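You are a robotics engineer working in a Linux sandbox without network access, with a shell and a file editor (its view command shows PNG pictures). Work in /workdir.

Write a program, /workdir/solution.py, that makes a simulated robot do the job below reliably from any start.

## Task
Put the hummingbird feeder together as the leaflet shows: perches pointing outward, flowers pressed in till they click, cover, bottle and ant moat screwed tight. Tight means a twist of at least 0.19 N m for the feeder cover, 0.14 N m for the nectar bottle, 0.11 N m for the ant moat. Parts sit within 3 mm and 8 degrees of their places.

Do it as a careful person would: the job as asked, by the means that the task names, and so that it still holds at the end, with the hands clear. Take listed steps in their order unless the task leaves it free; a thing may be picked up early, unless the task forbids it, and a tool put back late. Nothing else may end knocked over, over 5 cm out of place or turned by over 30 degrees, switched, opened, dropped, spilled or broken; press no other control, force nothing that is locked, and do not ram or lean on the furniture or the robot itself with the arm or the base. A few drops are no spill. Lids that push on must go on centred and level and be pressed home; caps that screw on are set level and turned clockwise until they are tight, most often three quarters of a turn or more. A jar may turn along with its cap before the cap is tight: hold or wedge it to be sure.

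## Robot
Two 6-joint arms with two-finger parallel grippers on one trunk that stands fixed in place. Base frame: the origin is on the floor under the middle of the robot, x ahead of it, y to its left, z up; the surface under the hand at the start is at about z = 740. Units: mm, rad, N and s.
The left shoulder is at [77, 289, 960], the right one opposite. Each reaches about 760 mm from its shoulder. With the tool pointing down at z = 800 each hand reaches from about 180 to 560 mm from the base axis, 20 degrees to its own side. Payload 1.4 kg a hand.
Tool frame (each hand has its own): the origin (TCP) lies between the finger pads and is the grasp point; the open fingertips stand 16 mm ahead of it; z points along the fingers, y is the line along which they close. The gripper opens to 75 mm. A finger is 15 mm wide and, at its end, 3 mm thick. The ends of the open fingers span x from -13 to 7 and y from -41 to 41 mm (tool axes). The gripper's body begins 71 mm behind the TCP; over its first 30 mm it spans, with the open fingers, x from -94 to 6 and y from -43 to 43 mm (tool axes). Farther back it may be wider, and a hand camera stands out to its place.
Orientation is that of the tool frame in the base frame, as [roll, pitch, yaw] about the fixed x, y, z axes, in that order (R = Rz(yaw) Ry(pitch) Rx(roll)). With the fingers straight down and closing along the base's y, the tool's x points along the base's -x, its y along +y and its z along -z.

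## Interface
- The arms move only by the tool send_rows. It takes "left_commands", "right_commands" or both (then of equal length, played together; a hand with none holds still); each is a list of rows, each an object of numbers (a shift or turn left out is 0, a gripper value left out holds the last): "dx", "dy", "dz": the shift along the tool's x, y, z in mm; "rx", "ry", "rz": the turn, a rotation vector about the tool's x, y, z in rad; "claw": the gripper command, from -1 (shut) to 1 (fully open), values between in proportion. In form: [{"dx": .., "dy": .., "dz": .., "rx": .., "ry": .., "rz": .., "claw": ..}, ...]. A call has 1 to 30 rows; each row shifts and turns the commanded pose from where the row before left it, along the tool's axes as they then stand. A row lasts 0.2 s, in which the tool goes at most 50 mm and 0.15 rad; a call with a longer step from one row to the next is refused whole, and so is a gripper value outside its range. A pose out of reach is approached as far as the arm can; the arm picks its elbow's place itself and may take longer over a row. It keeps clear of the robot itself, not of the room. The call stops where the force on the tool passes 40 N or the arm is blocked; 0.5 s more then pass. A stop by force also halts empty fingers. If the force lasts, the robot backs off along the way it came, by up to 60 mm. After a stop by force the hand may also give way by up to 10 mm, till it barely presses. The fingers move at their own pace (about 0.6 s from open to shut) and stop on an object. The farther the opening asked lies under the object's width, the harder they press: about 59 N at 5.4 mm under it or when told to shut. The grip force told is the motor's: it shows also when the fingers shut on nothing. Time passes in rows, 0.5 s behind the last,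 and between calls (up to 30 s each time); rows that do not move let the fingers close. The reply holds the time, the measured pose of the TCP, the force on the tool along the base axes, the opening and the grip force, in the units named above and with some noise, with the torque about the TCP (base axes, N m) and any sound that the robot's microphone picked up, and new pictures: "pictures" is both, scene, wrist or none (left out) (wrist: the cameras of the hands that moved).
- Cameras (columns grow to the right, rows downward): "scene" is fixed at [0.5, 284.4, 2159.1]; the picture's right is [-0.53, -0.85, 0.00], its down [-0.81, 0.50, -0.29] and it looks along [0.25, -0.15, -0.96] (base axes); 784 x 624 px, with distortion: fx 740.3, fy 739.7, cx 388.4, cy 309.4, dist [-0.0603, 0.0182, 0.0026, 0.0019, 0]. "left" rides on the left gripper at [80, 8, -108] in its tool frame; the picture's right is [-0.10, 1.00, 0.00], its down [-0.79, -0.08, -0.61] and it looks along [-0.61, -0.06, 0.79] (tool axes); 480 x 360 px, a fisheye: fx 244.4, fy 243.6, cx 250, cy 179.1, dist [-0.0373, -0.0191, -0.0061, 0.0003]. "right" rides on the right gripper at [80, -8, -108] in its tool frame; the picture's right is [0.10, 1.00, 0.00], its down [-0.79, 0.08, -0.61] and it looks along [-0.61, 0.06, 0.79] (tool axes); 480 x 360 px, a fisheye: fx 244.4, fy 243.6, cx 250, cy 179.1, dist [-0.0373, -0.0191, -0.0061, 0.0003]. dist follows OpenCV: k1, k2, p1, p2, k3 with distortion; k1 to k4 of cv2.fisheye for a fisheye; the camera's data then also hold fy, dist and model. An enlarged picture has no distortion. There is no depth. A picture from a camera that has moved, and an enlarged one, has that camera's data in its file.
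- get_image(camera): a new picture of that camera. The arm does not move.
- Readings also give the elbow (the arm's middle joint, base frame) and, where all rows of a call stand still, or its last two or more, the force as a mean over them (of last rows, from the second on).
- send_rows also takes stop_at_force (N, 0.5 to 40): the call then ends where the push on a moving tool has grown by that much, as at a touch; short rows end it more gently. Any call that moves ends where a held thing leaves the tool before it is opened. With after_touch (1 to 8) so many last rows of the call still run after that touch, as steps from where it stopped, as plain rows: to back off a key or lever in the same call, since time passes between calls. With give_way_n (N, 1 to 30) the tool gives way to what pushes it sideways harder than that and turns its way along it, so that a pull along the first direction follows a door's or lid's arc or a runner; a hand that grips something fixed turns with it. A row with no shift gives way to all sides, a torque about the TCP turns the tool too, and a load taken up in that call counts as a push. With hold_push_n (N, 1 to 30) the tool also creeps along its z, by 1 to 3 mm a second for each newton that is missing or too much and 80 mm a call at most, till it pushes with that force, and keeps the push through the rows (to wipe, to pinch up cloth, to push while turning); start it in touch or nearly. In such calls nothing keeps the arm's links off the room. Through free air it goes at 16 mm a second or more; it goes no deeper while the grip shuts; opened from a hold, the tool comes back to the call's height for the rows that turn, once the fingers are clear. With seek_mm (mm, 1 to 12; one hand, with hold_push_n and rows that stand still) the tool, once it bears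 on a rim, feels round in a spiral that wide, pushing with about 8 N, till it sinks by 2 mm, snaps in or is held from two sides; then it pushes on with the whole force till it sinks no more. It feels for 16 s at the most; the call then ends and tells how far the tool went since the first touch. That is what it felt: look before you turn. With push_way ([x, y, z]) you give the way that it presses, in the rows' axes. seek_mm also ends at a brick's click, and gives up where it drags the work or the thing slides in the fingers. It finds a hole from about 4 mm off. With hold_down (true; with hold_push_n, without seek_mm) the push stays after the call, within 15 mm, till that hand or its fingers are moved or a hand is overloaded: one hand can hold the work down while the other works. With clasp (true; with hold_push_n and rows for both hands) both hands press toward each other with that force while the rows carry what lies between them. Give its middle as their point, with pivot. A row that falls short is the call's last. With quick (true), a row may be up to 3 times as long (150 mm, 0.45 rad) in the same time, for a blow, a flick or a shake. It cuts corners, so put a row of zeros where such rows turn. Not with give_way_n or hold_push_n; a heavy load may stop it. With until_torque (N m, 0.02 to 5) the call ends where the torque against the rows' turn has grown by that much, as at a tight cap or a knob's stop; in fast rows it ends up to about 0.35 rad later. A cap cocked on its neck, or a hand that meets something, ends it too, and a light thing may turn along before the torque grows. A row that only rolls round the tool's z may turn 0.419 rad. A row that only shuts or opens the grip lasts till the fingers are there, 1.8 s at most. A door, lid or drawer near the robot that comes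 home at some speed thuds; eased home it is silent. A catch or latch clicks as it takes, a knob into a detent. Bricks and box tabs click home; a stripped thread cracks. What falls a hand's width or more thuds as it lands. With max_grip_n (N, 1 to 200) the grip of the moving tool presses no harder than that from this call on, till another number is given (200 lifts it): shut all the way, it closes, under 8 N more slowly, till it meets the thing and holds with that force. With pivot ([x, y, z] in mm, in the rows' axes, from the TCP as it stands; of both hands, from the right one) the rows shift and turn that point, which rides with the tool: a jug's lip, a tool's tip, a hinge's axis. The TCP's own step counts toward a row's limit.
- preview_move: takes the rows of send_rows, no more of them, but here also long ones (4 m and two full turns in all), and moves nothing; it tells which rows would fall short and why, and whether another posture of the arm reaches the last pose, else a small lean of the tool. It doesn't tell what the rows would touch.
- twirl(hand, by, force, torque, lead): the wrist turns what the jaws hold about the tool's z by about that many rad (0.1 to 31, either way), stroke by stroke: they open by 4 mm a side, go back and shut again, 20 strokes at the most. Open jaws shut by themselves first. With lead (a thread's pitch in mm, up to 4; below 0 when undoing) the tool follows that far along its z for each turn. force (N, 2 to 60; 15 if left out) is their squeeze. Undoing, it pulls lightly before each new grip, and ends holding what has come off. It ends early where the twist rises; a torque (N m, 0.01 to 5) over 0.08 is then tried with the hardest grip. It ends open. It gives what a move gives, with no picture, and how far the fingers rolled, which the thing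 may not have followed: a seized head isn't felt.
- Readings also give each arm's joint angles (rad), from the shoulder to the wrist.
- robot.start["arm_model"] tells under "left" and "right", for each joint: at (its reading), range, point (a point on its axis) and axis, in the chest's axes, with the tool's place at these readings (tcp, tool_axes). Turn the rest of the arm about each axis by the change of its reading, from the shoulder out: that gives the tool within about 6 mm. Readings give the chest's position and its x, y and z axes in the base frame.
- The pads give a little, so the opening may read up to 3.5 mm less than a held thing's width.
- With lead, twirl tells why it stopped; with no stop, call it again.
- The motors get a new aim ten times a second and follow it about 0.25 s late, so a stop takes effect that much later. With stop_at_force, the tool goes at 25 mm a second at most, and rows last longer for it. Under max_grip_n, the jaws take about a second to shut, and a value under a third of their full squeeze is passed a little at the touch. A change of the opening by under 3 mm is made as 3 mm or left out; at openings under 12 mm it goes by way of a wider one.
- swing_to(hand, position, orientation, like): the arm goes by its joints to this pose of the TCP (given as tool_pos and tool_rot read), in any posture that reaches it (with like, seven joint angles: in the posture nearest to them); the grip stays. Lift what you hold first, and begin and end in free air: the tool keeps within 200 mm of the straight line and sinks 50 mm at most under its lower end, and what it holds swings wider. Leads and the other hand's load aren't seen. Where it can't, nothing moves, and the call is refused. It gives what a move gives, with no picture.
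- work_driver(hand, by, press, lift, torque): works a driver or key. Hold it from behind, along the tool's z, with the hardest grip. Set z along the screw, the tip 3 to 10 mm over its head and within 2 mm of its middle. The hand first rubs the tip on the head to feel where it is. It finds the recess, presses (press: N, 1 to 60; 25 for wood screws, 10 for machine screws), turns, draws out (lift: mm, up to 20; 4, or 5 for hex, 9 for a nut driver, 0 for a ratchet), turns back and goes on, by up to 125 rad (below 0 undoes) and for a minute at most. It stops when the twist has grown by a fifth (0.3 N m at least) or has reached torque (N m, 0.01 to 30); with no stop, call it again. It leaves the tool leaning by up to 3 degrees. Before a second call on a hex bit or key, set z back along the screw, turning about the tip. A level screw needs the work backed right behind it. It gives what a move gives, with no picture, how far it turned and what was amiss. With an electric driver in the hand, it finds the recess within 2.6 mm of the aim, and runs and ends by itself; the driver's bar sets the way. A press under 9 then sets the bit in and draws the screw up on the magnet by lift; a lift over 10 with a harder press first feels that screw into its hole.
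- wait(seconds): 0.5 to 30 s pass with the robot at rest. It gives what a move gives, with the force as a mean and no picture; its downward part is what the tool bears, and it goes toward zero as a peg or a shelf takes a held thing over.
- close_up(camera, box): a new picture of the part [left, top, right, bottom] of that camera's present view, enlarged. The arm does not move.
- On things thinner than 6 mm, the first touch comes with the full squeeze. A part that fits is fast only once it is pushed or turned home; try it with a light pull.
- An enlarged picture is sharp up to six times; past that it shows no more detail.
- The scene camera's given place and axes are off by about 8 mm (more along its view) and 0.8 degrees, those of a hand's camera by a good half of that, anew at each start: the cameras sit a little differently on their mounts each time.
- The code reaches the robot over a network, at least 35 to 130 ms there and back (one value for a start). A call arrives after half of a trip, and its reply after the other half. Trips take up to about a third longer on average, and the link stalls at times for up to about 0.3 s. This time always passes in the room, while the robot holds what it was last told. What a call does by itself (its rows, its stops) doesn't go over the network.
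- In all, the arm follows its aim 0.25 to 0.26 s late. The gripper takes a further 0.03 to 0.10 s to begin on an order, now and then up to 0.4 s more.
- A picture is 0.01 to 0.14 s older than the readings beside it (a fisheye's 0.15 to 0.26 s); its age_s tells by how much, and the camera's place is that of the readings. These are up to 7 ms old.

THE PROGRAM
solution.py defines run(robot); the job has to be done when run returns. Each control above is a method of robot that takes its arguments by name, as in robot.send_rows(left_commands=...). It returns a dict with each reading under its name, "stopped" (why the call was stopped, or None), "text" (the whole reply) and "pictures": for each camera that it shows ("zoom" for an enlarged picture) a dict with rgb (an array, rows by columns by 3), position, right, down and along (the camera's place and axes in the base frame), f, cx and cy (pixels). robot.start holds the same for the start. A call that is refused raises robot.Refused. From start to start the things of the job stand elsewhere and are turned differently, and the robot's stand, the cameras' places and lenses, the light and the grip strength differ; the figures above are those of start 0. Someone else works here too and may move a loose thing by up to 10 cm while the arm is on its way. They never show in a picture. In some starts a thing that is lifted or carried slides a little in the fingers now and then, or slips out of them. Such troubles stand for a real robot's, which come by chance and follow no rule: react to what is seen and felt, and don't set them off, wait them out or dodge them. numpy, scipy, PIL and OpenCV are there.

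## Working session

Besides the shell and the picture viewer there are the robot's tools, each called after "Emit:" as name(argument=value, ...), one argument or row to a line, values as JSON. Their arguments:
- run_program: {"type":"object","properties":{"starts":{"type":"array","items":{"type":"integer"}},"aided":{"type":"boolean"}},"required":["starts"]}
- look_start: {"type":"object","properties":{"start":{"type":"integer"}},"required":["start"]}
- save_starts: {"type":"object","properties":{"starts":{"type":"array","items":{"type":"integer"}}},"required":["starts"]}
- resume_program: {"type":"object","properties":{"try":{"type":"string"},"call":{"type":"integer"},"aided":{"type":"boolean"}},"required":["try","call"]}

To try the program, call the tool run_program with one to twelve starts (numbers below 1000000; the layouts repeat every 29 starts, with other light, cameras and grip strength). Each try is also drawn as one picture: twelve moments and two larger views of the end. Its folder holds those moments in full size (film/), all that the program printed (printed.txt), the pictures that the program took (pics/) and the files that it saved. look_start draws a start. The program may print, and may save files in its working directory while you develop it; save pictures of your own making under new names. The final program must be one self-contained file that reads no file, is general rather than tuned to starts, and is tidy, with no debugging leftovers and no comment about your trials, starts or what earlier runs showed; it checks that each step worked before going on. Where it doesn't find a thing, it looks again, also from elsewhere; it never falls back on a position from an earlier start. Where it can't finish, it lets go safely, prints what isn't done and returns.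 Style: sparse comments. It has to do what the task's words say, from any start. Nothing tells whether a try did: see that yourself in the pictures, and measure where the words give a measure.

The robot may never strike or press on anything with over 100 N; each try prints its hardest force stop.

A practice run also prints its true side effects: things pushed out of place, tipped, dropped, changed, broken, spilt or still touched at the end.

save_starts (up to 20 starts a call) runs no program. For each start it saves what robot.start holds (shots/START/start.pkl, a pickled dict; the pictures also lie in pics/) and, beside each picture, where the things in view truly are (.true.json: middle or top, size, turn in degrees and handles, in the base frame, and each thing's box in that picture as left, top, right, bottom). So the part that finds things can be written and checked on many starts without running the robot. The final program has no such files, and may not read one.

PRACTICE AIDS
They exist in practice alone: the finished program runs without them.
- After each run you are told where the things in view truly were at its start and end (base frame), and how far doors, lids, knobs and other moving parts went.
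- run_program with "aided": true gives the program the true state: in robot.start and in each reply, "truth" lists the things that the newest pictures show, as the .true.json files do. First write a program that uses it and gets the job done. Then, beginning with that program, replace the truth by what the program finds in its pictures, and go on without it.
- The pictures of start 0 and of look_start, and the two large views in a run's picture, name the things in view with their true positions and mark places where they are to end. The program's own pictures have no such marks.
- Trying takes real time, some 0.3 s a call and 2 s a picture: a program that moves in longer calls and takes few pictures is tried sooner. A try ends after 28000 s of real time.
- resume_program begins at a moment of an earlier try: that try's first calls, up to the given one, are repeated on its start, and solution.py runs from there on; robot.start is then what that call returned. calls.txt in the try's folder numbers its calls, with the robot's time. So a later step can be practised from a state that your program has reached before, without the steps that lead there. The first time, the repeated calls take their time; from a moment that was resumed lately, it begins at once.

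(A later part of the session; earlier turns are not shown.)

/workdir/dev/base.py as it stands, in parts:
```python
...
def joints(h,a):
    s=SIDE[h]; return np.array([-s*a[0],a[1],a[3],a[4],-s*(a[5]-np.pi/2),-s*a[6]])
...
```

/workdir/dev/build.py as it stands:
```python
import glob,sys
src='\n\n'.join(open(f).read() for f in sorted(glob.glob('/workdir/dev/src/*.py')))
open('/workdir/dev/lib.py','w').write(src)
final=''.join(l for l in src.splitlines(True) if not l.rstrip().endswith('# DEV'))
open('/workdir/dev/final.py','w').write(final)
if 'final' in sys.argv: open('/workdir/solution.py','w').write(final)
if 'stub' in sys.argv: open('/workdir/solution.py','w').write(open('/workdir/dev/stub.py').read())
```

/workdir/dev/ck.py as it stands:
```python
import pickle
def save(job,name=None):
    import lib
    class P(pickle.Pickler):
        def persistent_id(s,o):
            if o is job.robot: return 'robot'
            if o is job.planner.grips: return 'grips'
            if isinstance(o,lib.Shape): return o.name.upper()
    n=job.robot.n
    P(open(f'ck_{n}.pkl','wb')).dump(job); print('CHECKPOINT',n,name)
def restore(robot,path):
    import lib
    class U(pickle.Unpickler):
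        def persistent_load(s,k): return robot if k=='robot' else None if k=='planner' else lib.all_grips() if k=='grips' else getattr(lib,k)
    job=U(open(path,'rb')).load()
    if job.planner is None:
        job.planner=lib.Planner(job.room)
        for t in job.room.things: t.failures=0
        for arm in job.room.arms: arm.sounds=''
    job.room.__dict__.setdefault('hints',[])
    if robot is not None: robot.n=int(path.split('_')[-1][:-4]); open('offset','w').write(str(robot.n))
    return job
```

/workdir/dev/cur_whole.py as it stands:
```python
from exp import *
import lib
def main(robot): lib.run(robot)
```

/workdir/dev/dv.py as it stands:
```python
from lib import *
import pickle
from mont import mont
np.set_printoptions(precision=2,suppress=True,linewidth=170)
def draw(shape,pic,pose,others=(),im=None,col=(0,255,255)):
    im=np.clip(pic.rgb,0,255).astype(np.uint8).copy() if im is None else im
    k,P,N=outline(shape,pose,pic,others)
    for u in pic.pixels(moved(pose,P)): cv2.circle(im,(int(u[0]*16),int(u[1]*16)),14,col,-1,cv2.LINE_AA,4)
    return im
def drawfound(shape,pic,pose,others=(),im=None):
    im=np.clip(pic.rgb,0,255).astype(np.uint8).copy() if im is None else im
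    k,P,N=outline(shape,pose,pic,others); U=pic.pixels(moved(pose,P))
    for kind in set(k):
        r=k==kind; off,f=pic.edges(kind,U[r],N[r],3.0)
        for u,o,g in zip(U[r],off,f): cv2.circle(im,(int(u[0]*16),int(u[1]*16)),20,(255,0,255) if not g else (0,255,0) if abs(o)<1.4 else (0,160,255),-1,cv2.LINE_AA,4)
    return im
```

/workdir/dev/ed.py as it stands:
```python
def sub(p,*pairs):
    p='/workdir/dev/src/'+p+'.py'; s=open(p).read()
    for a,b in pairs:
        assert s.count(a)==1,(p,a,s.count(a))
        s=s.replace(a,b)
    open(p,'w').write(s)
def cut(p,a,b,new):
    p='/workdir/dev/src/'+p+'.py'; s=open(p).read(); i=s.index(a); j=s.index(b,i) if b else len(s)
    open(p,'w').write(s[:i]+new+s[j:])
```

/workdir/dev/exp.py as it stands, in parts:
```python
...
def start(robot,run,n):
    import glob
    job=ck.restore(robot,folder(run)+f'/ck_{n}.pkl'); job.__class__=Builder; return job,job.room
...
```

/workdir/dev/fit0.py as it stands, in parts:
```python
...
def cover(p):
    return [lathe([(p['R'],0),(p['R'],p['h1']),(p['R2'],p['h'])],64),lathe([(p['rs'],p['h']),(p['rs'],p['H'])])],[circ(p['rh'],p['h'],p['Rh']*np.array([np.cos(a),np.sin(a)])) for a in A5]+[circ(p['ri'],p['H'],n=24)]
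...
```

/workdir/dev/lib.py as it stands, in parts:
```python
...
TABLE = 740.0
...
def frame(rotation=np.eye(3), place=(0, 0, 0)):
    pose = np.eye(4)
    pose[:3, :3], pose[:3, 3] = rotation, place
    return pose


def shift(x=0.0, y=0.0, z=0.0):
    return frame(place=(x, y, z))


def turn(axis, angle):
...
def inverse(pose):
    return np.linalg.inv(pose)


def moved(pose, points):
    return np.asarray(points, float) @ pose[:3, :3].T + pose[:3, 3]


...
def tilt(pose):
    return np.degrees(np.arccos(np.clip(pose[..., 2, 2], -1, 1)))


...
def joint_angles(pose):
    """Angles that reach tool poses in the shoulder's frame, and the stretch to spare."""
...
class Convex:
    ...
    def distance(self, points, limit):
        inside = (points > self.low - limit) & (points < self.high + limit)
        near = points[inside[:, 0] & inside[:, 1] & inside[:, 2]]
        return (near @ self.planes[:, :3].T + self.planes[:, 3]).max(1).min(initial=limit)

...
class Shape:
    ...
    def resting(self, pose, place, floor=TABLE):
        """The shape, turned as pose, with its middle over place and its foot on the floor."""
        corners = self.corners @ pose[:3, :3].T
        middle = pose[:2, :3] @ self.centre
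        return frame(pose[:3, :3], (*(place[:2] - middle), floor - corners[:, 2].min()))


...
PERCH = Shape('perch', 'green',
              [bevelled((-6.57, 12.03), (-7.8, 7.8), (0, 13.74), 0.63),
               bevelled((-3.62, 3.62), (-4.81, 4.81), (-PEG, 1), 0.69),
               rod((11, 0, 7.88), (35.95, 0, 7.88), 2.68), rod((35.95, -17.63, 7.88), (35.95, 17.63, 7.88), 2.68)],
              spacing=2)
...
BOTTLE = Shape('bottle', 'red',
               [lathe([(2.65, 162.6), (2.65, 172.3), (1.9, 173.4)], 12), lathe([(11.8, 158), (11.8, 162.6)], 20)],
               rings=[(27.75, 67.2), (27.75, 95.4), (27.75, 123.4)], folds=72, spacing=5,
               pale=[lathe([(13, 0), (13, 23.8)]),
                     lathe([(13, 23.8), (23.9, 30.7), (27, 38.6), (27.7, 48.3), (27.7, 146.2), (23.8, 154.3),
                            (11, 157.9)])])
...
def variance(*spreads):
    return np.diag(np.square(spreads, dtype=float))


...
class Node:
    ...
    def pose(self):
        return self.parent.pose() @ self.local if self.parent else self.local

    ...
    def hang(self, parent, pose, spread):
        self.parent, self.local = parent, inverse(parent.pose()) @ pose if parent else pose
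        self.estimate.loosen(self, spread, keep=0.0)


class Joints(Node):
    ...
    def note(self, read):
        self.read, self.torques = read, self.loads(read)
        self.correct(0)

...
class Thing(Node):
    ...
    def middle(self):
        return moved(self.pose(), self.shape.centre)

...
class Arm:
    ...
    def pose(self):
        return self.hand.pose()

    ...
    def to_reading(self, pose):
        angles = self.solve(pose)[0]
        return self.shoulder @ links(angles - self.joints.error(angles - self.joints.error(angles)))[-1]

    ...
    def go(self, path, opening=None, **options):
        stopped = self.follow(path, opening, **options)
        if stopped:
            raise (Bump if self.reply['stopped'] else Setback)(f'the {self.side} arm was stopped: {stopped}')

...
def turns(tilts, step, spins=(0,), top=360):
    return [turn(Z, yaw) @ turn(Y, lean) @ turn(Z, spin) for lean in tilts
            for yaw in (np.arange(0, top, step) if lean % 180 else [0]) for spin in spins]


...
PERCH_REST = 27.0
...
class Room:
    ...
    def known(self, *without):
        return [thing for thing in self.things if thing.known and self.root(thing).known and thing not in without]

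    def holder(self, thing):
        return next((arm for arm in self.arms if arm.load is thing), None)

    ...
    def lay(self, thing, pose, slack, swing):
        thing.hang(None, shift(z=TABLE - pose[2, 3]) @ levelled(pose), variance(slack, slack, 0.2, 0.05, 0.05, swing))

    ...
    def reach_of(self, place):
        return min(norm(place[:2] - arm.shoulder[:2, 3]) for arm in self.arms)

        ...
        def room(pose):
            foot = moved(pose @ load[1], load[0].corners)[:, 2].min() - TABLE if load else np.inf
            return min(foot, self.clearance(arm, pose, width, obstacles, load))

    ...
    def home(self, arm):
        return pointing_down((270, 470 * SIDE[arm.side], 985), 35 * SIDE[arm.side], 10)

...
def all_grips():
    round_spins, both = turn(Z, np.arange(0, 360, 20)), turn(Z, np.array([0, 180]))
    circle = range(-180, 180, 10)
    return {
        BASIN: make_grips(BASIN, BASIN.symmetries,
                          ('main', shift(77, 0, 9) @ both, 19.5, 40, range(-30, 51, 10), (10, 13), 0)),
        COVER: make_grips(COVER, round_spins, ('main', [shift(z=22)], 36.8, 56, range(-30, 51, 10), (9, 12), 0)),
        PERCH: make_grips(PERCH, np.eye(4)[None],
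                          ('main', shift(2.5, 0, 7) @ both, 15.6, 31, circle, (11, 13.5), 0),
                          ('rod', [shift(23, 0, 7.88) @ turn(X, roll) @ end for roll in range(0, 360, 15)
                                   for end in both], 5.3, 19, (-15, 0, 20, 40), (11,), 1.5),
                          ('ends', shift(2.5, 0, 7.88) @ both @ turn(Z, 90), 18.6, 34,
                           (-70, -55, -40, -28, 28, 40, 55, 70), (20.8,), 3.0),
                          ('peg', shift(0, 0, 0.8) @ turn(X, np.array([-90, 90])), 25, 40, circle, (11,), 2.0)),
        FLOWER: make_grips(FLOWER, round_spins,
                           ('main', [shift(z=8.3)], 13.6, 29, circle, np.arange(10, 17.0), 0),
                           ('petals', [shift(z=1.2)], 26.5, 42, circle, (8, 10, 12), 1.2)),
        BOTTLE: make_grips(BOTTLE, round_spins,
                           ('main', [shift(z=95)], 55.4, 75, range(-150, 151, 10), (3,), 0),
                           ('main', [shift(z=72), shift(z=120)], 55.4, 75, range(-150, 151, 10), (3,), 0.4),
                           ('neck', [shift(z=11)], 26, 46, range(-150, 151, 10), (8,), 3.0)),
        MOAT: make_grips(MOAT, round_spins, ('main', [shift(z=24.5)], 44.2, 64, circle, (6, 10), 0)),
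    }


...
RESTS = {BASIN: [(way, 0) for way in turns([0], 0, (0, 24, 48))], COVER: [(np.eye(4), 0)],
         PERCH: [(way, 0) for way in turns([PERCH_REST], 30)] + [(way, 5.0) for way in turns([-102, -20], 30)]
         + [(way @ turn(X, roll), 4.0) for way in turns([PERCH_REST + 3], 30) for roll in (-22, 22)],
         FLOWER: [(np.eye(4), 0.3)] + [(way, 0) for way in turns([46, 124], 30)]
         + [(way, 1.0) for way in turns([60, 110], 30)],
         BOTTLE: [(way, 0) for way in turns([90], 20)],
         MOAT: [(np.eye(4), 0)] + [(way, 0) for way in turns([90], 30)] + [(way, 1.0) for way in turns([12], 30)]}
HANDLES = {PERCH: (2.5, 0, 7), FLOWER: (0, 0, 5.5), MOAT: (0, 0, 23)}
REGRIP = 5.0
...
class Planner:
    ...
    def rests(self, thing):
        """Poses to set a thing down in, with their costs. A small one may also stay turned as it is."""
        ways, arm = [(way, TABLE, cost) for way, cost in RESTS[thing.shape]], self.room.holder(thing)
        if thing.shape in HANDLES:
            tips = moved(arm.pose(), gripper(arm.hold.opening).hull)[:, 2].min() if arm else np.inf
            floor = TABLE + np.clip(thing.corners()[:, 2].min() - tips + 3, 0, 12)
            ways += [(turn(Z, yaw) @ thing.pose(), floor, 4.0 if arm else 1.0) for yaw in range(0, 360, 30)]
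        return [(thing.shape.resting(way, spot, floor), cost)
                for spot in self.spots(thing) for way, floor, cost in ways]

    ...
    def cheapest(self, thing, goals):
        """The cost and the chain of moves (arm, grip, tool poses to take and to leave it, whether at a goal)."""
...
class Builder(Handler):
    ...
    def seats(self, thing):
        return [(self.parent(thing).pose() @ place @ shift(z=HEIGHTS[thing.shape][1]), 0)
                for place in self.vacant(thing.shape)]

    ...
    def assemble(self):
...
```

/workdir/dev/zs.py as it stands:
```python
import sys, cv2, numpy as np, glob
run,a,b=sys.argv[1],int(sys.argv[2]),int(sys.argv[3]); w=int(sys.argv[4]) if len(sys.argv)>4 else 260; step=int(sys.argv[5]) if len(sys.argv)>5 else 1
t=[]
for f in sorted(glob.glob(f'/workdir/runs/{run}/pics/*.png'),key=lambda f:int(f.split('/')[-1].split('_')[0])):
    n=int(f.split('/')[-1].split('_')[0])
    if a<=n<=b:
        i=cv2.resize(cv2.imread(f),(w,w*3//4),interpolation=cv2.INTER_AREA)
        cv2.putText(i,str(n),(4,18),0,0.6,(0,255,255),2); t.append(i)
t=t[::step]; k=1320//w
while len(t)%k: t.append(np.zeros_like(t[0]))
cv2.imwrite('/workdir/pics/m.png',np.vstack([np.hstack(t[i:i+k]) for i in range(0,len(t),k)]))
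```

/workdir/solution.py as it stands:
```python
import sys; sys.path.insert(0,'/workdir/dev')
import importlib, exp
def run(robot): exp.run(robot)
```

View /workdir/runs/062_start607/film.png

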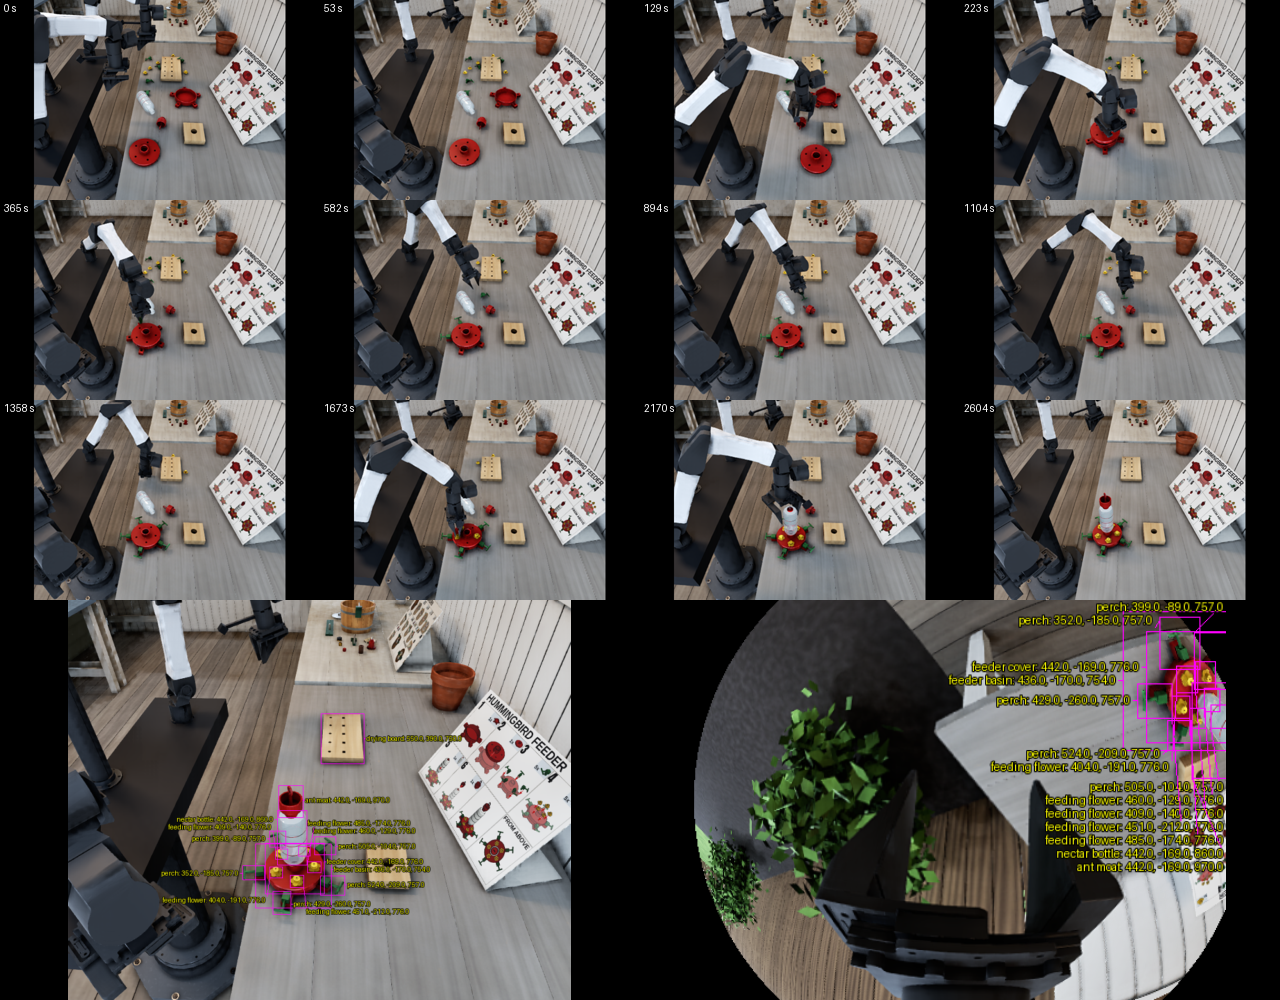

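```bash
cd /workdir/dev; awk '$2>570 && $2<1110' /workdir/runs/062_start607/calls.txt | sed -n '1p;$p'; python zs.py 062_start607 340 470 165 1
```

```text
343 572.7 s send_rows
655 1109.7 s send_rows
```

View /workdir/pics/m.png

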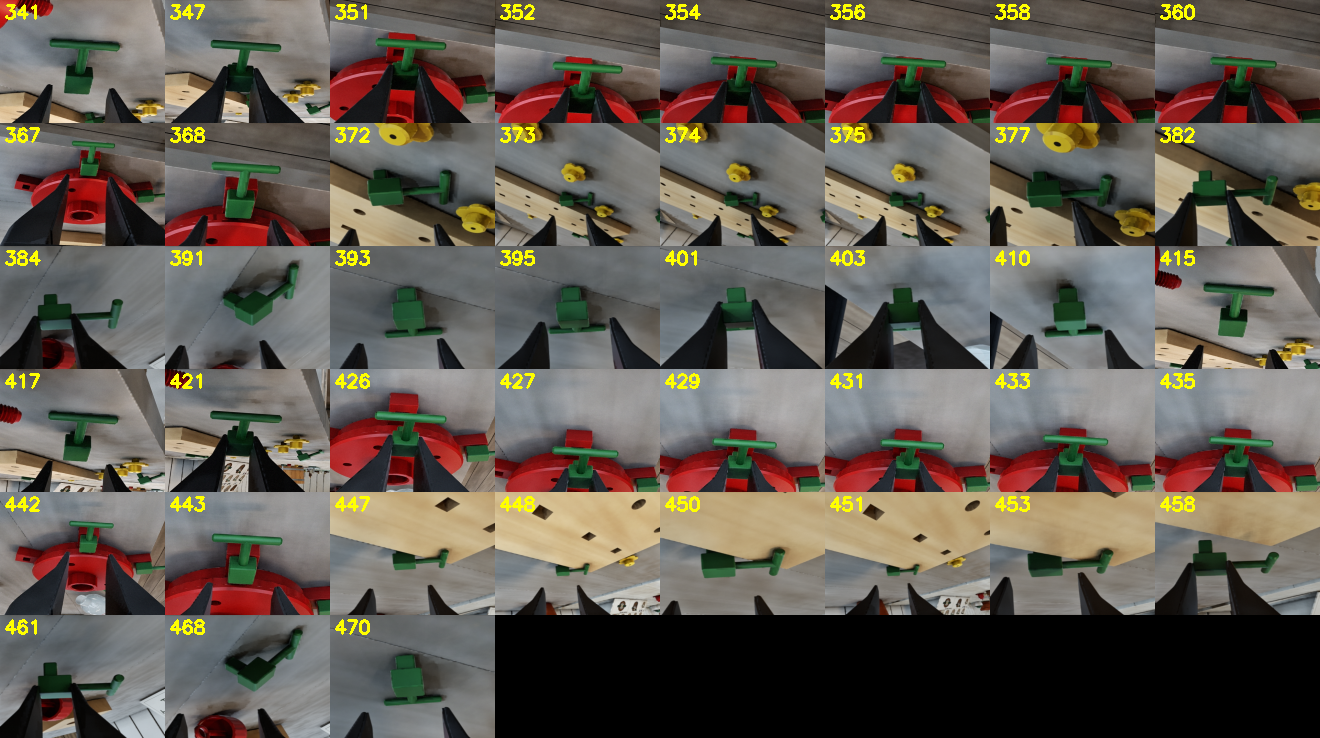

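```bash
cd /workdir/dev; python zs.py 062_start607 468 720 132 1
```

```text
(no output)
```

View /workdir/pics/m.png

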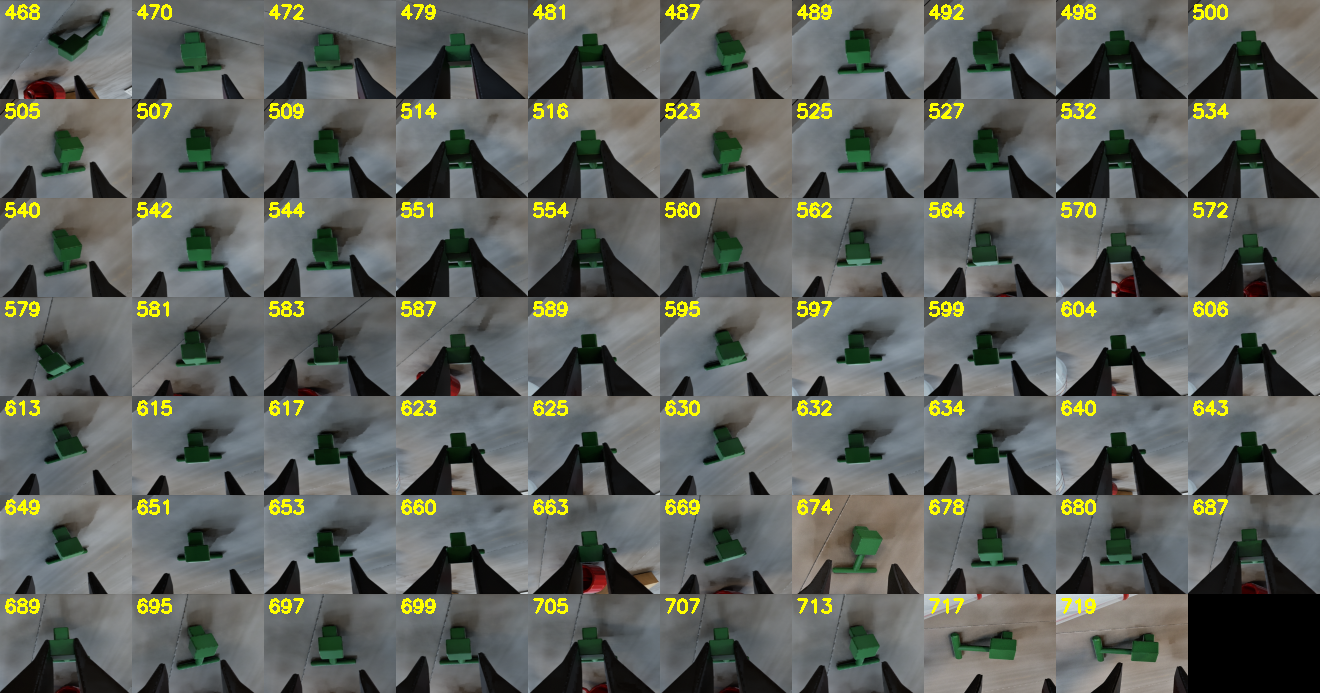

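```bash
cd /workdir/dev; python - <<'EOF'
from ed import *
sub('g_plan',("""         PERCH: [(way, 0) for way in turns([PERCH_REST], 30)] + [(way, 5.0) for way in turns([-102, -20], 30)]
         + [(way @ turn(X, roll), 4.0) for way in turns([PERCH_REST + 3], 30) for roll in (-22, 22)],
""","""         PERCH: [(way, 0) for way in turns([PERCH_REST], 30)],
"""),
("""HANDLES = {""","""# Poses from which a fallen perch topples on towards upright when it is let go.
TOPPLING = ([(way, 5.0) for way in turns([-102, -20], 30)]
            + [(way @ turn(X, roll), 4.0) for way in turns([PERCH_REST + 3], 30) for roll in (-22, 22)])
HANDLES = {"""),
("""        ways, arm = [(way, TABLE, cost) for way, cost in RESTS[thing.shape]], self.room.holder(thing)
""","""        fallen, arm = thing.shape is PERCH and tilt(thing.pose()) > 55, self.room.holder(thing)
        ways = [(way, TABLE, cost) for way, cost in RESTS[thing.shape] + TOPPLING * int(fallen)]
"""))
EOF
python build.py stub; cat > t70.py <<'EOF'
from exp import *
import glob, os, types, sys
job=ck.restore(None,'/workdir/runs/063_start584/ck_585.pkl'); room=job.room; job.robot=room.robot=types.SimpleNamespace(n=0)
for arm in room.arms:
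    arm.reading=arm.to_reading(room.home(arm)); arm.joints.note(joint_angles(inverse(arm.shoulder)@arm.reading)[0])
r=np.random.default_rng(int(sys.argv[1])); b=room.bottle; pl=job.planner
def gapto(t,o): return min(p.distance(moved(inverse(o.pose())@t.pose(),t.shape.surface),30) for p in o.shape.pieces)
def res(t):
    t0=time.process_time(); c,m=pl.cheapest(t,job.seats(t))
    return f"{c:.0f}{'-'.join(x[1].kind[:3]+str(round(x[1].opening)) for x in m) if m else '!'}({time.process_time()-t0:.0f}s)"
print('as seen',b.middle(),room.block.middle(),gapto(b,room.block),res(b))
for stand,at in ((room.block,(623,-341)),(room.block,(540,-380)),(room.board,None)):
    if at: room.lay(stand,shift(*at,0)@turn(Z,-89),1,1)
    out=[]
    while len(out)<12:
        side=r.integers(4); yaw=side*90+r.choice([0,180])+r.normal(0,7); g=r.uniform(0,8)
        n=(stand.pose()@turn(Z,side*90+90))[:3,0]; along=(stand.pose()@turn(Z,side*90))[:3,0]*r.uniform(-35,35)
        way=frame(stand.pose()[:3,:3])@turn(Z,yaw)@turn(Y,90)
        for d in np.arange(60,190,1.0):
            b.hang(None,BOTTLE.resting(way,stand.pose()[:3,3]+along+n*d),variance(1,1,1,1,1,1))
            if gapto(b,stand)>g: break
        if room.reach_of(b.middle())>640 or min(gapto(b,o) for o in room.known(b,stand))<15: continue
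        out.append(res(b))
    print(stand.shape.name,*out,flush=True)
EOF
OMP_NUM_THREADS=1 timeout 560 python t70.py 0
```

```text
as seen [ 627.2  -249.09  769.08] [ 618.22 -336.41  755.  ] 4.594673762842405 inf!(1s)
block 17mai75-mai75(0s) 9mai75(0s) 23mai75(0s) 19mai75-mai75(0s) inf!(0s) inf!(0s) inf!(0s) 17nec46-mai75(0s) 11mai75(0s) inf!(0s) 18nec46-mai75(0s) inf!(0s)
block 18nec46-mai75(0s) 17nec46-mai75(0s) 16mai75-mai75(0s) 15mai75-mai75(0s) 18nec46-mai75(0s) 28mai75-mai75(0s) 13mai75(0s) 15mai75-mai75(0s) 18nec46-mai75(0s) 17nec46-mai75(0s) 15mai75-mai75(0s) 13mai75(0s)
board 10mai75(0s) 22nec46-mai75(0s) 17nec46-mai75(0s) 8mai75(0s) 23nec46-mai75(0s) 23nec46-mai75(0s) 10mai75(0s) 22nec46-mai75(0s) 16mai75-mai75(1s) 31nec46-mai75(1s) 23nec46-mai75(1s) 23mai75(0s)
```

```bash
cd /workdir/dev; sed -n '/^def pad_depth/,$p' src/b_shapes.py; python - <<'EOF'
from ed import *
sub('g_plan',("""                           ('neck', [shift(z=11)], 26, 46, range(-150, 151, 10), (8,), 3.0)),
""","""                           ('shallow', [shift(z=z) @ turn(Z, roll) for z in (58, 95, 135) for roll in (0, 10)],
                            55.4, 66, range(-150, 151, 15), (9.5,), 3.0),
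                           ('neck', [shift(z=11)], 26, 46, range(-150, 151, 10), (8,), 3.0)),
"""))
EOF
python build.py stub; (OMP_NUM_THREADS=1 timeout 560 python t70.py 0 > a.txt 2>&1 & OMP_NUM_THREADS=1 timeout 560 python t70.py 1 > b.txt 2>&1; wait); cat a.txt b.txt; OMP_NUM_THREADS=1 python -c "
from lib import *
import time; t=time.process_time(); G=all_grips(); print(time.process_time()-t)
print([(round(g.cost,1)) for g in G[BOTTLE] if g.kind=='shallow'])"
```

```text
def pad_depth(points):
    """How far points in the tool's frame lie inside the outline of the finger pads."""
    x, z = points[:, 0], points[:, 2]
    return np.minimum(np.minimum(16 - z, 5.7 - x), 0.78 * x - 0.62 * z + 15.4)


def gripper(opening):
    return gripper_shape(round(opening))


@functools.cache
def gripper_shape(opening):
    body = [box((-97, 12), (-46, 46), (-100, -59)), lathe([(38, -175), (38, -100)], 10, (-44, 0)),
            box((42, 100), (-22, 22), (-132, -101)), box((0, 42), (-14, 14), (-140, -108))]
    return Shape('gripper', 'black', fingers(opening) + body, spacing=20)
as seen [ 627.2  -249.09  769.08] [ 618.22 -336.41  755.  ] 4.594673762842405 16sha66(1s)
block 17mai75-mai75(0s) 9mai75(0s) 16sha66(1s) 19mai75-mai75(1s) 16sha66(1s) 16sha66(1s) 17sha66(1s) 17nec46-mai75(1s) 11mai75(0s) 16sha66(1s) 18nec46-mai75(0s) 17sha66(1s)
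block 12sha66(0s) 18sha66-mai75(1s) 16mai75-mai75(0s) 15mai75-mai75(0s) 13sha66(1s) 16sha66(0s) 13mai75(0s) 15mai75-mai75(0s) 13sha66(1s) 19sha66-mai75(1s) 15mai75-mai75(0s) 13mai75(1s)
board 10mai75(0s) 15sha66(1s) 17sha66-mai75(0s) 8mai75(0s) 23sha66-mai75(0s) 16sha66(1s) 10mai75(0s) 22nec46-mai75(1s) 14sha66(1s) 31nec46-mai75(1s) 23nec46-mai75(1s) 13sha66(1s)
as seen [ 627.2  -249.09  769.08] [ 618.22 -336.41  755.  ] 4.594673762842405 16sha66(1s)
block 16sha66(1s) 12sha66(1s) 17sha66(1s) 17sha66(1s) 10mai75(0s) 12sha66(0s) 15sha66(1s) 11mai75(0s) 17nec46-mai75(1s) 11mai75(0s) 12sha66(1s) 12sha66(0s)
block 15mai75(1s) 17sha66(1s) 13mai75(1s) 16mai75-mai75(0s) 18sha66-mai75(1s) 17sha66(1s) 16sha66(1s) 16sha66(0s) 15mai75-mai75(0s) 18nec46-mai75(1s) 19sha66-mai75(1s) 15sha66(1s)
board 17sha66-mai75(0s) 18sha66(1s) 10mai75(0s) 15sha66(1s) 18sha66-mai75(0s) 10mai75(0s) 17sha66-mai75(0s) 16sha66(1s) 13sha66(1s) 10mai75(0s) 15sha66(1s) 12sha66(1s)
1.549765756
[3.0, 3.0, 3.0, 3.0, 3.0, 3.0, 3.0, 3.0, 3.0, 3.0, 3.0, 3.0, 3.0, 3.0, 3.0, 3.0, 3.0, 3.0, 3.0, 3.0, 3.0, 3.0, 3.0, 3.0, 3.0, 3.0, 3.0, 3.0, 3.0, 3.0, 3.0, 3.0, 3.0, 3.0, 3.0, 3.0, 3.0, 3.0, 3.0, 3.0, 3.0, 3.0, 3.0, 3.0, 3.0, 3.0, 3.0, 3.0, 3.0, 3.0, 3.0, 3.0, 3.0, 3.0, 3.0, 3.0, 3.0, 3.0, 3.0, 3.0, 3.0, 3.0, 3.0, 3.0, 3.0, 3.0, 3.0, 3.0, 3.0, 3.0, 3.0, 3.0, 3.0, 3.0, 3.0, 3.0, 3.0, 3.0, 3.0, 3.0, 3.0, 3.0, 3.0, 3.0, 3.0, 3.0, 3.0, 3.0, 3.0, 3.0, 3.0, 3.0]
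```

```bash
cd /workdir/dev; cat > cur.py <<'EOF'
from exp import *
import lib
def main(robot):
    job,room=start(robot,'063_start584',585)
    job.assemble()
EOF
cat > t71.py <<'EOF'
from exp import *
import glob, os, types, sys
ckp={'moat':585,'perch':136,'flower':370}
def gapto(t,o): return min(p.distance(moved(inverse(o.pose())@t.pose(),t.shape.surface),30) for p in o.shape.pieces)
r=np.random.default_rng(0)
for name in sys.argv[1:]:
    job=ck.restore(None,f'/workdir/runs/063_start584/ck_{ckp[name]}.pkl'); room=job.room; job.robot=room.robot=types.SimpleNamespace(n=0); pl=job.planner
    for arm in room.arms:
        arm.reading=arm.to_reading(room.home(arm)); arm.joints.note(joint_angles(inverse(arm.shoulder)@arm.reading)[0])
    room.bottle.hang(None,BOTTLE.resting(turn(Y,90),np.array([450,-520,0.])),variance(1,1,1,1,1,1))
    if name=='moat': room.bottle.hang(room.cover,room.cover.pose()@shift(z=12.3),variance(1,1,1,1,1,1)); room.bottle.fitted=True
    t=next(t for t in room.things if t.shape.name==name and not t.fitted)
    for stand in (room.block,room.board):
        out=[]
        while len(out)<24:
            side=r.integers(4); g=r.uniform(0,6)
            n=(stand.pose()@turn(Z,side*90+90))[:3,0]; along=(stand.pose()@turn(Z,side*90))[:3,0]*r.uniform(-35,35)
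            way=turn(Z,r.uniform(0,360))@turn(Y,{'moat':90,'perch':27,'flower':r.choice([45,124])}[name])
            for d in np.arange(45,190,1.0):
                t.hang(None,t.shape.resting(way,stand.pose()[:3,3]+along+n*d),variance(1,1,1,1,1,1))
                if gapto(t,stand)>g: break
            if room.reach_of(t.middle())>620 or min(gapto(t,o) for o in room.known(t,stand))<15: continue
            c,m=pl.cheapest(t,job.seats(t))
            out.append(f"{c:.0f}{m[0][1].kind[:3]}" if m else f'!{side}:{room.reach_of(t.middle()):.0f}:{g:.0f}')
        print(name,stand.shape.name,*out,flush=True)
EOF
(OMP_NUM_THREADS=1 timeout 560 python t71.py moat perch > a.txt 2>&1 & OMP_NUM_THREADS=1 timeout 560 python t71.py flower > b.txt 2>&1; wait); cat a.txt b.txt
```

```text
moat block 28rou 27rou 15mai 12mai 12mai 28rou 14mai 9mai 14mai 14mai 27rou 12mai 28rou 28rou 10mai 28rou 28rou 11mai 10mai 10mai 29rou 11mai 10mai 28rou
moat board 15mai 14mai 10mai 12mai 9mai 13mai 14mai 9mai 9mai 10mai 9mai 9mai 15mai 16mai 18mai 15mai 28rou 9mai 27rou 9mai 12mai 14mai 10mai 9mai
perch block 21mai 23rou 23rou 11mai 12mai 24rou 15mai 8mai 13mai 22end 17mai 16mai 14mai 14mai 10mai 12mai 36rou 19mai 26rou 14mai 18end 11mai 26rou 10mai
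perch board 10mai 21end 9mai 15mai 9mai 10mai 10mai 19mai 16mai 14mai 9mai 9mai 9mai 10mai 20end 9mai 22rou 9mai 16mai 11mai 9mai 15mai 22mai 19end
flower block 35rou 30rou 38rou 27rou 9mai 34rou 34rou 8mai 11mai !2:618:2 10mai 12mai 36rou 24rou !2:614:1 25rou 27rou 9mai 28rou 28pet 25rou 22pet 26rou 24rou
flower board 23rou 20pet 28rou 17mai 27rou 31rou 10mai 8mai 36rou 23rou 29pet 23rou 20pet 8mai 17mai 37rou 8mai 34rou 28rou 24rou 11mai 34rou 8mai 30rou
```

Emit:
resume_program(
  try="063_start584",
  call=585,
)

```text
start 584: the program ran to its end; ended at 1669 s after 285 calls; force stops 0; side effects: none; picture: runs/064_start584/film.png
truly, at the start (base frame, mm): feeder basin middle [441.0, -101.0, 754.0], turned -87.0 degrees; perch middle [363.0, 290.0, 746.0], turned -103.0 degrees; perch middle [670.0, 199.0, 746.0], turned -81.0 degrees; perch middle [421.0, 33.0, 746.0], turned -109.0 degrees; perch middle [401.0, 155.0, 746.0], turned -28.0 degrees; perch middle [676.0, 137.0, 746.0], turned 71.0 degrees; feeder cover middle [682.0, -535.0, 756.0], turned 34.0 degrees; feeding flower middle [425.0, 231.0, 752.0], turned 49.0 degrees; feeding flower middle [610.0, 283.0, 750.0], turned -70.0 degrees; feeding flower middle [559.0, 394.0, 750.0], turned 72.0 degrees; feeding flower middle [335.0, 138.0, 750.0], turned 174.0 degrees; feeding flower middle [581.0, 138.0, 750.0], turned -9.0 degrees; nectar bottle middle [633.0, -253.0, 768.0], turned 171.0 degrees; ant moat middle [417.0, -413.0, 762.0], turned -39.0 degrees; drying board middle [500.0, 240.0, 750.0], turned -90.0 degrees
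truly, at the end (base frame, mm): feeder basin middle [422.0, -141.0, 754.0], turned 32.0 degrees; perch middle [334.0, -102.0, 757.0], turned 158.0 degrees; perch middle [467.0, -214.0, 757.0], turned -58.0 degrees; perch middle [425.0, -46.0, 757.0], turned 86.0 degrees; perch middle [360.0, -206.0, 757.0], turned -130.0 degrees; perch middle [507.0, -115.0, 757.0], turned 14.0 degrees; feeder cover middle [419.0, -137.0, 776.0], turned 55.0 degrees; feeding flower middle [375.0, -137.0, 776.0], turned -43.0 degrees; feeding flower middle [455.0, -162.0, 776.0], turned 54.0 degrees; feeding flower middle [406.0, -179.0, 776.0], turned 86.0 degrees; feeding flower middle [454.0, -110.0, 776.0], turned 121.0 degrees; feeding flower middle [404.0, -95.0, 776.0], turned -143.0 degrees; nectar bottle middle [419.0, -137.0, 860.0], turned 17.0 degrees; ant moat middle [419.0, -137.0, 970.0], turned 114.0 degrees; drying board middle [500.0, 240.0, 750.0], turned -90.0 degrees; bottle block middle [623.0, -341.0, 755.0], turned -89.0 degrees
cpu 113 calls 870 None
```

```bash
cd /workdir/dev; ./lg 064_start584 160 | grep -vE "^ look|^ over|refind|gripped (cover|moat)" | head -70; python zs.py 064_start584 640 690 220 1
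```

```text
 plan 585 bottle [('right', 'shallow', 45, 45, ([ 390., -117., 884.]))]
 around block [23.44 0. 0.92 74.23]
 aimed 593 [ 0.17 0.26 -0.66 0.22 0.03 0.08]
 gripped 594 bottle 54.7 55.4 3.0 [2.2, 0.4, 3.3]
 plan 596 bottle [('right', 'shallow', 47, 44, ([ 394., -126., 883.]))]
 down 626 23.9 26.6 [-0.1, 0.4, 1.3] 
 down 627 21.2 24.9 [-3.5, -0.4, 3.6] 
 gripped 643 bottle 54.2 55.4 0 [-4.9, -4.6, -0.3]
 stroke 648 217.5 False Mz 0.08 height 16.3 [ 392.23 -120.69] 
 slip -0.0
 gripped 655 bottle 55.0 55.4 0 [-1.5, 0.0, 1.6]
 stroke 660 217.5 False Mz 0.04 height 14.6 [ 392.5 -120.48] 
 slip 0.0
 gripped 667 bottle 55.0 55.4 0 [4.5, 2.0, 3.4]
 stroke 672 217.5 False Mz 0.08 height 12.3 [ 395.4 -121.47] 
 slip 1.9
 gripped 679 bottle 54.5 55.4 0 [0.4, 0.9, 2.3]
 stroke 684 217.5 False Mz 0.06 height 12.3 [ 398.45 -122.82] 
 slip 2.9
 gripped 692 bottle 54.7 55.4 0 [4.5, 1.5, 3.5]
 stroke 697 45.0 True Mz -0.22 height 12.3 [ 400.03 -129.59] 
 slip 9.5
 gripped 703 bottle 54.7 55.4 0 [-5.8, -4.3, 0.3]
 stroke 708 30.0 False Mz 0.46 height 12.3 [ 404.16 -138.7 ] 
 slip 29.5
 tight 709 [ 0.11 -0.33 10.91 -0.21 -0.03 156.89]
CHECKPOINT 709 None
site [ 404.2 -138.71] [ 404.2 -138.71]
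 plan 709 moat [('right', 'main', 38, 50, ([ 402., -137., 968.]))]
 aimed 715 [-0.7 -0.19 0.47 -0.09 0.05 0.2 ]
 gripped 716 moat 44.4 44.2 0.0 [0.3, 0.6, 1.9]
 plan 718 moat [('right', 'main', 40, 52, ([ 401., -136., 968.]))]
 down 744 171.9 170.8 [0.1, -0.7, 1.8] 
 nudged 745 166.6 
 down 746 166.6 170.1 [-1.9, -1.5, 6.1] 
 gripped 760 moat 43.7 44.2 0 [0.9, 0.3, 1.4]
 stroke 765 195.0 False Mz 0.04 height 163.7 [ 405.19 -137.78] 
 slip 0.0
 gripped 771 moat 44.2 44.2 0 [-6.1, -2.2, -0.2]
 stroke 776 195.0 False Mz 0.06 height 162.6 [ 405.31 -137.87] 
 slip 0.0
 gripped 782 moat 43.9 44.2 0 [1.4, 0.6, 0.2]
 stroke 787 195.0 False Mz 0.07 height 162.6 [ 405.41 -137.81] 
 slip 0.0
 gripped 794 moat 43.9 44.2 0 [-3.5, -1.4, 1.0]
 stroke 799 195.0 False Mz 0.06 height 162.6 [ 405.5 -137.67] 
 slip 0.0
 gripped 806 moat 43.9 44.2 0 [6.8, 3.3, 1.6]
 stroke 811 195.0 False Mz 0.06 height 162.6 [ 405.57 -137.56] 
 slip 0.0
 gripped 818 moat 44.2 44.2 0 [-4.9, -1.3, 0.9]
 stroke 823 195.0 False Mz 0.06 height 162.6 [ 405.7 -137.44] 
 slip -0.0
 gripped 829 moat 43.9 44.2 0 [-1.0, 0.3, 0.0]
 stroke 834 195.0 False Mz 0.03 height 162.6 [ 405.83 -137.32] 
 slip 0.0
 gripped 840 moat 43.9 44.2 0 [-4.3, -2.2, 0.5]
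 stroke 845 75.0 True Mz -0.12 height 162.6 [ 409.09 -136.47] 
 slip -0.7
 gripped 851 moat 44.2 44.2 0 [-4.7, -1.5, 0.2]
 stroke 856 30.0 False Mz 0.32 height 162.6 [ 411.24 -134.08] 
 slip 23.8
 tight 857 [ -0.02 -0.16 163.26 -0.48 0.77 99.56]
CHECKPOINT 857 None
 review [('perch', [True, True], ([16. , 0.8, 0.8])), ('perch', [True, True], ([15.5, -1.2, -0.5])), ('perch', [True, True], ([16.3, 1.5, -1.1])), ('perch', [Tr
```

```bash
cd /workdir/dev; cp cur_whole.py cur.py; python build.py final; cd ..; python -m py_compile solution.py && awk 'length>120' solution.py | wc -l; grep -c "DEV\|ck\.save" solution.py; mkdir -p /tmp/v065; cp solution.py /tmp/v065/; cp -r dev/src /tmp/v065/; diff /tmp/v062/solution.py solution.py
```

```text
0
0
1357a1358,1359
>                            ('shallow', [shift(z=z) @ turn(Z, roll) for z in (58, 95, 135) for roll in (0, 10)],
>                             55.4, 66, range(-150, 151, 15), (9.5,), 3.0),
1365,1366c1367
<          PERCH: [(way, 0) for way in turns([PERCH_REST], 30)] + [(way, 5.0) for way in turns([-102, -20], 30)]
<          + [(way @ turn(X, roll), 4.0) for way in turns([PERCH_REST + 3], 30) for roll in (-22, 22)],
---
>          PERCH: [(way, 0) for way in turns([PERCH_REST], 30)],
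1370a1372,1374
> # Poses from which a fallen perch topples on towards upright when it is let go.
> TOPPLING = ([(way, 5.0) for way in turns([-102, -20], 30)]
>             + [(way @ turn(X, roll), 4.0) for way in turns([PERCH_REST + 3], 30) for roll in (-22, 22)])
1429c1433,1434
<         ways, arm = [(way, TABLE, cost) for way, cost in RESTS[thing.shape]], self.room.holder(thing)
---
>         fallen, arm = thing.shape is PERCH and tilt(thing.pose()) > 55, self.room.holder(thing)
>         ways = [(way, TABLE, cost) for way, cost in RESTS[thing.shape] + TOPPLING * int(fallen)]
```

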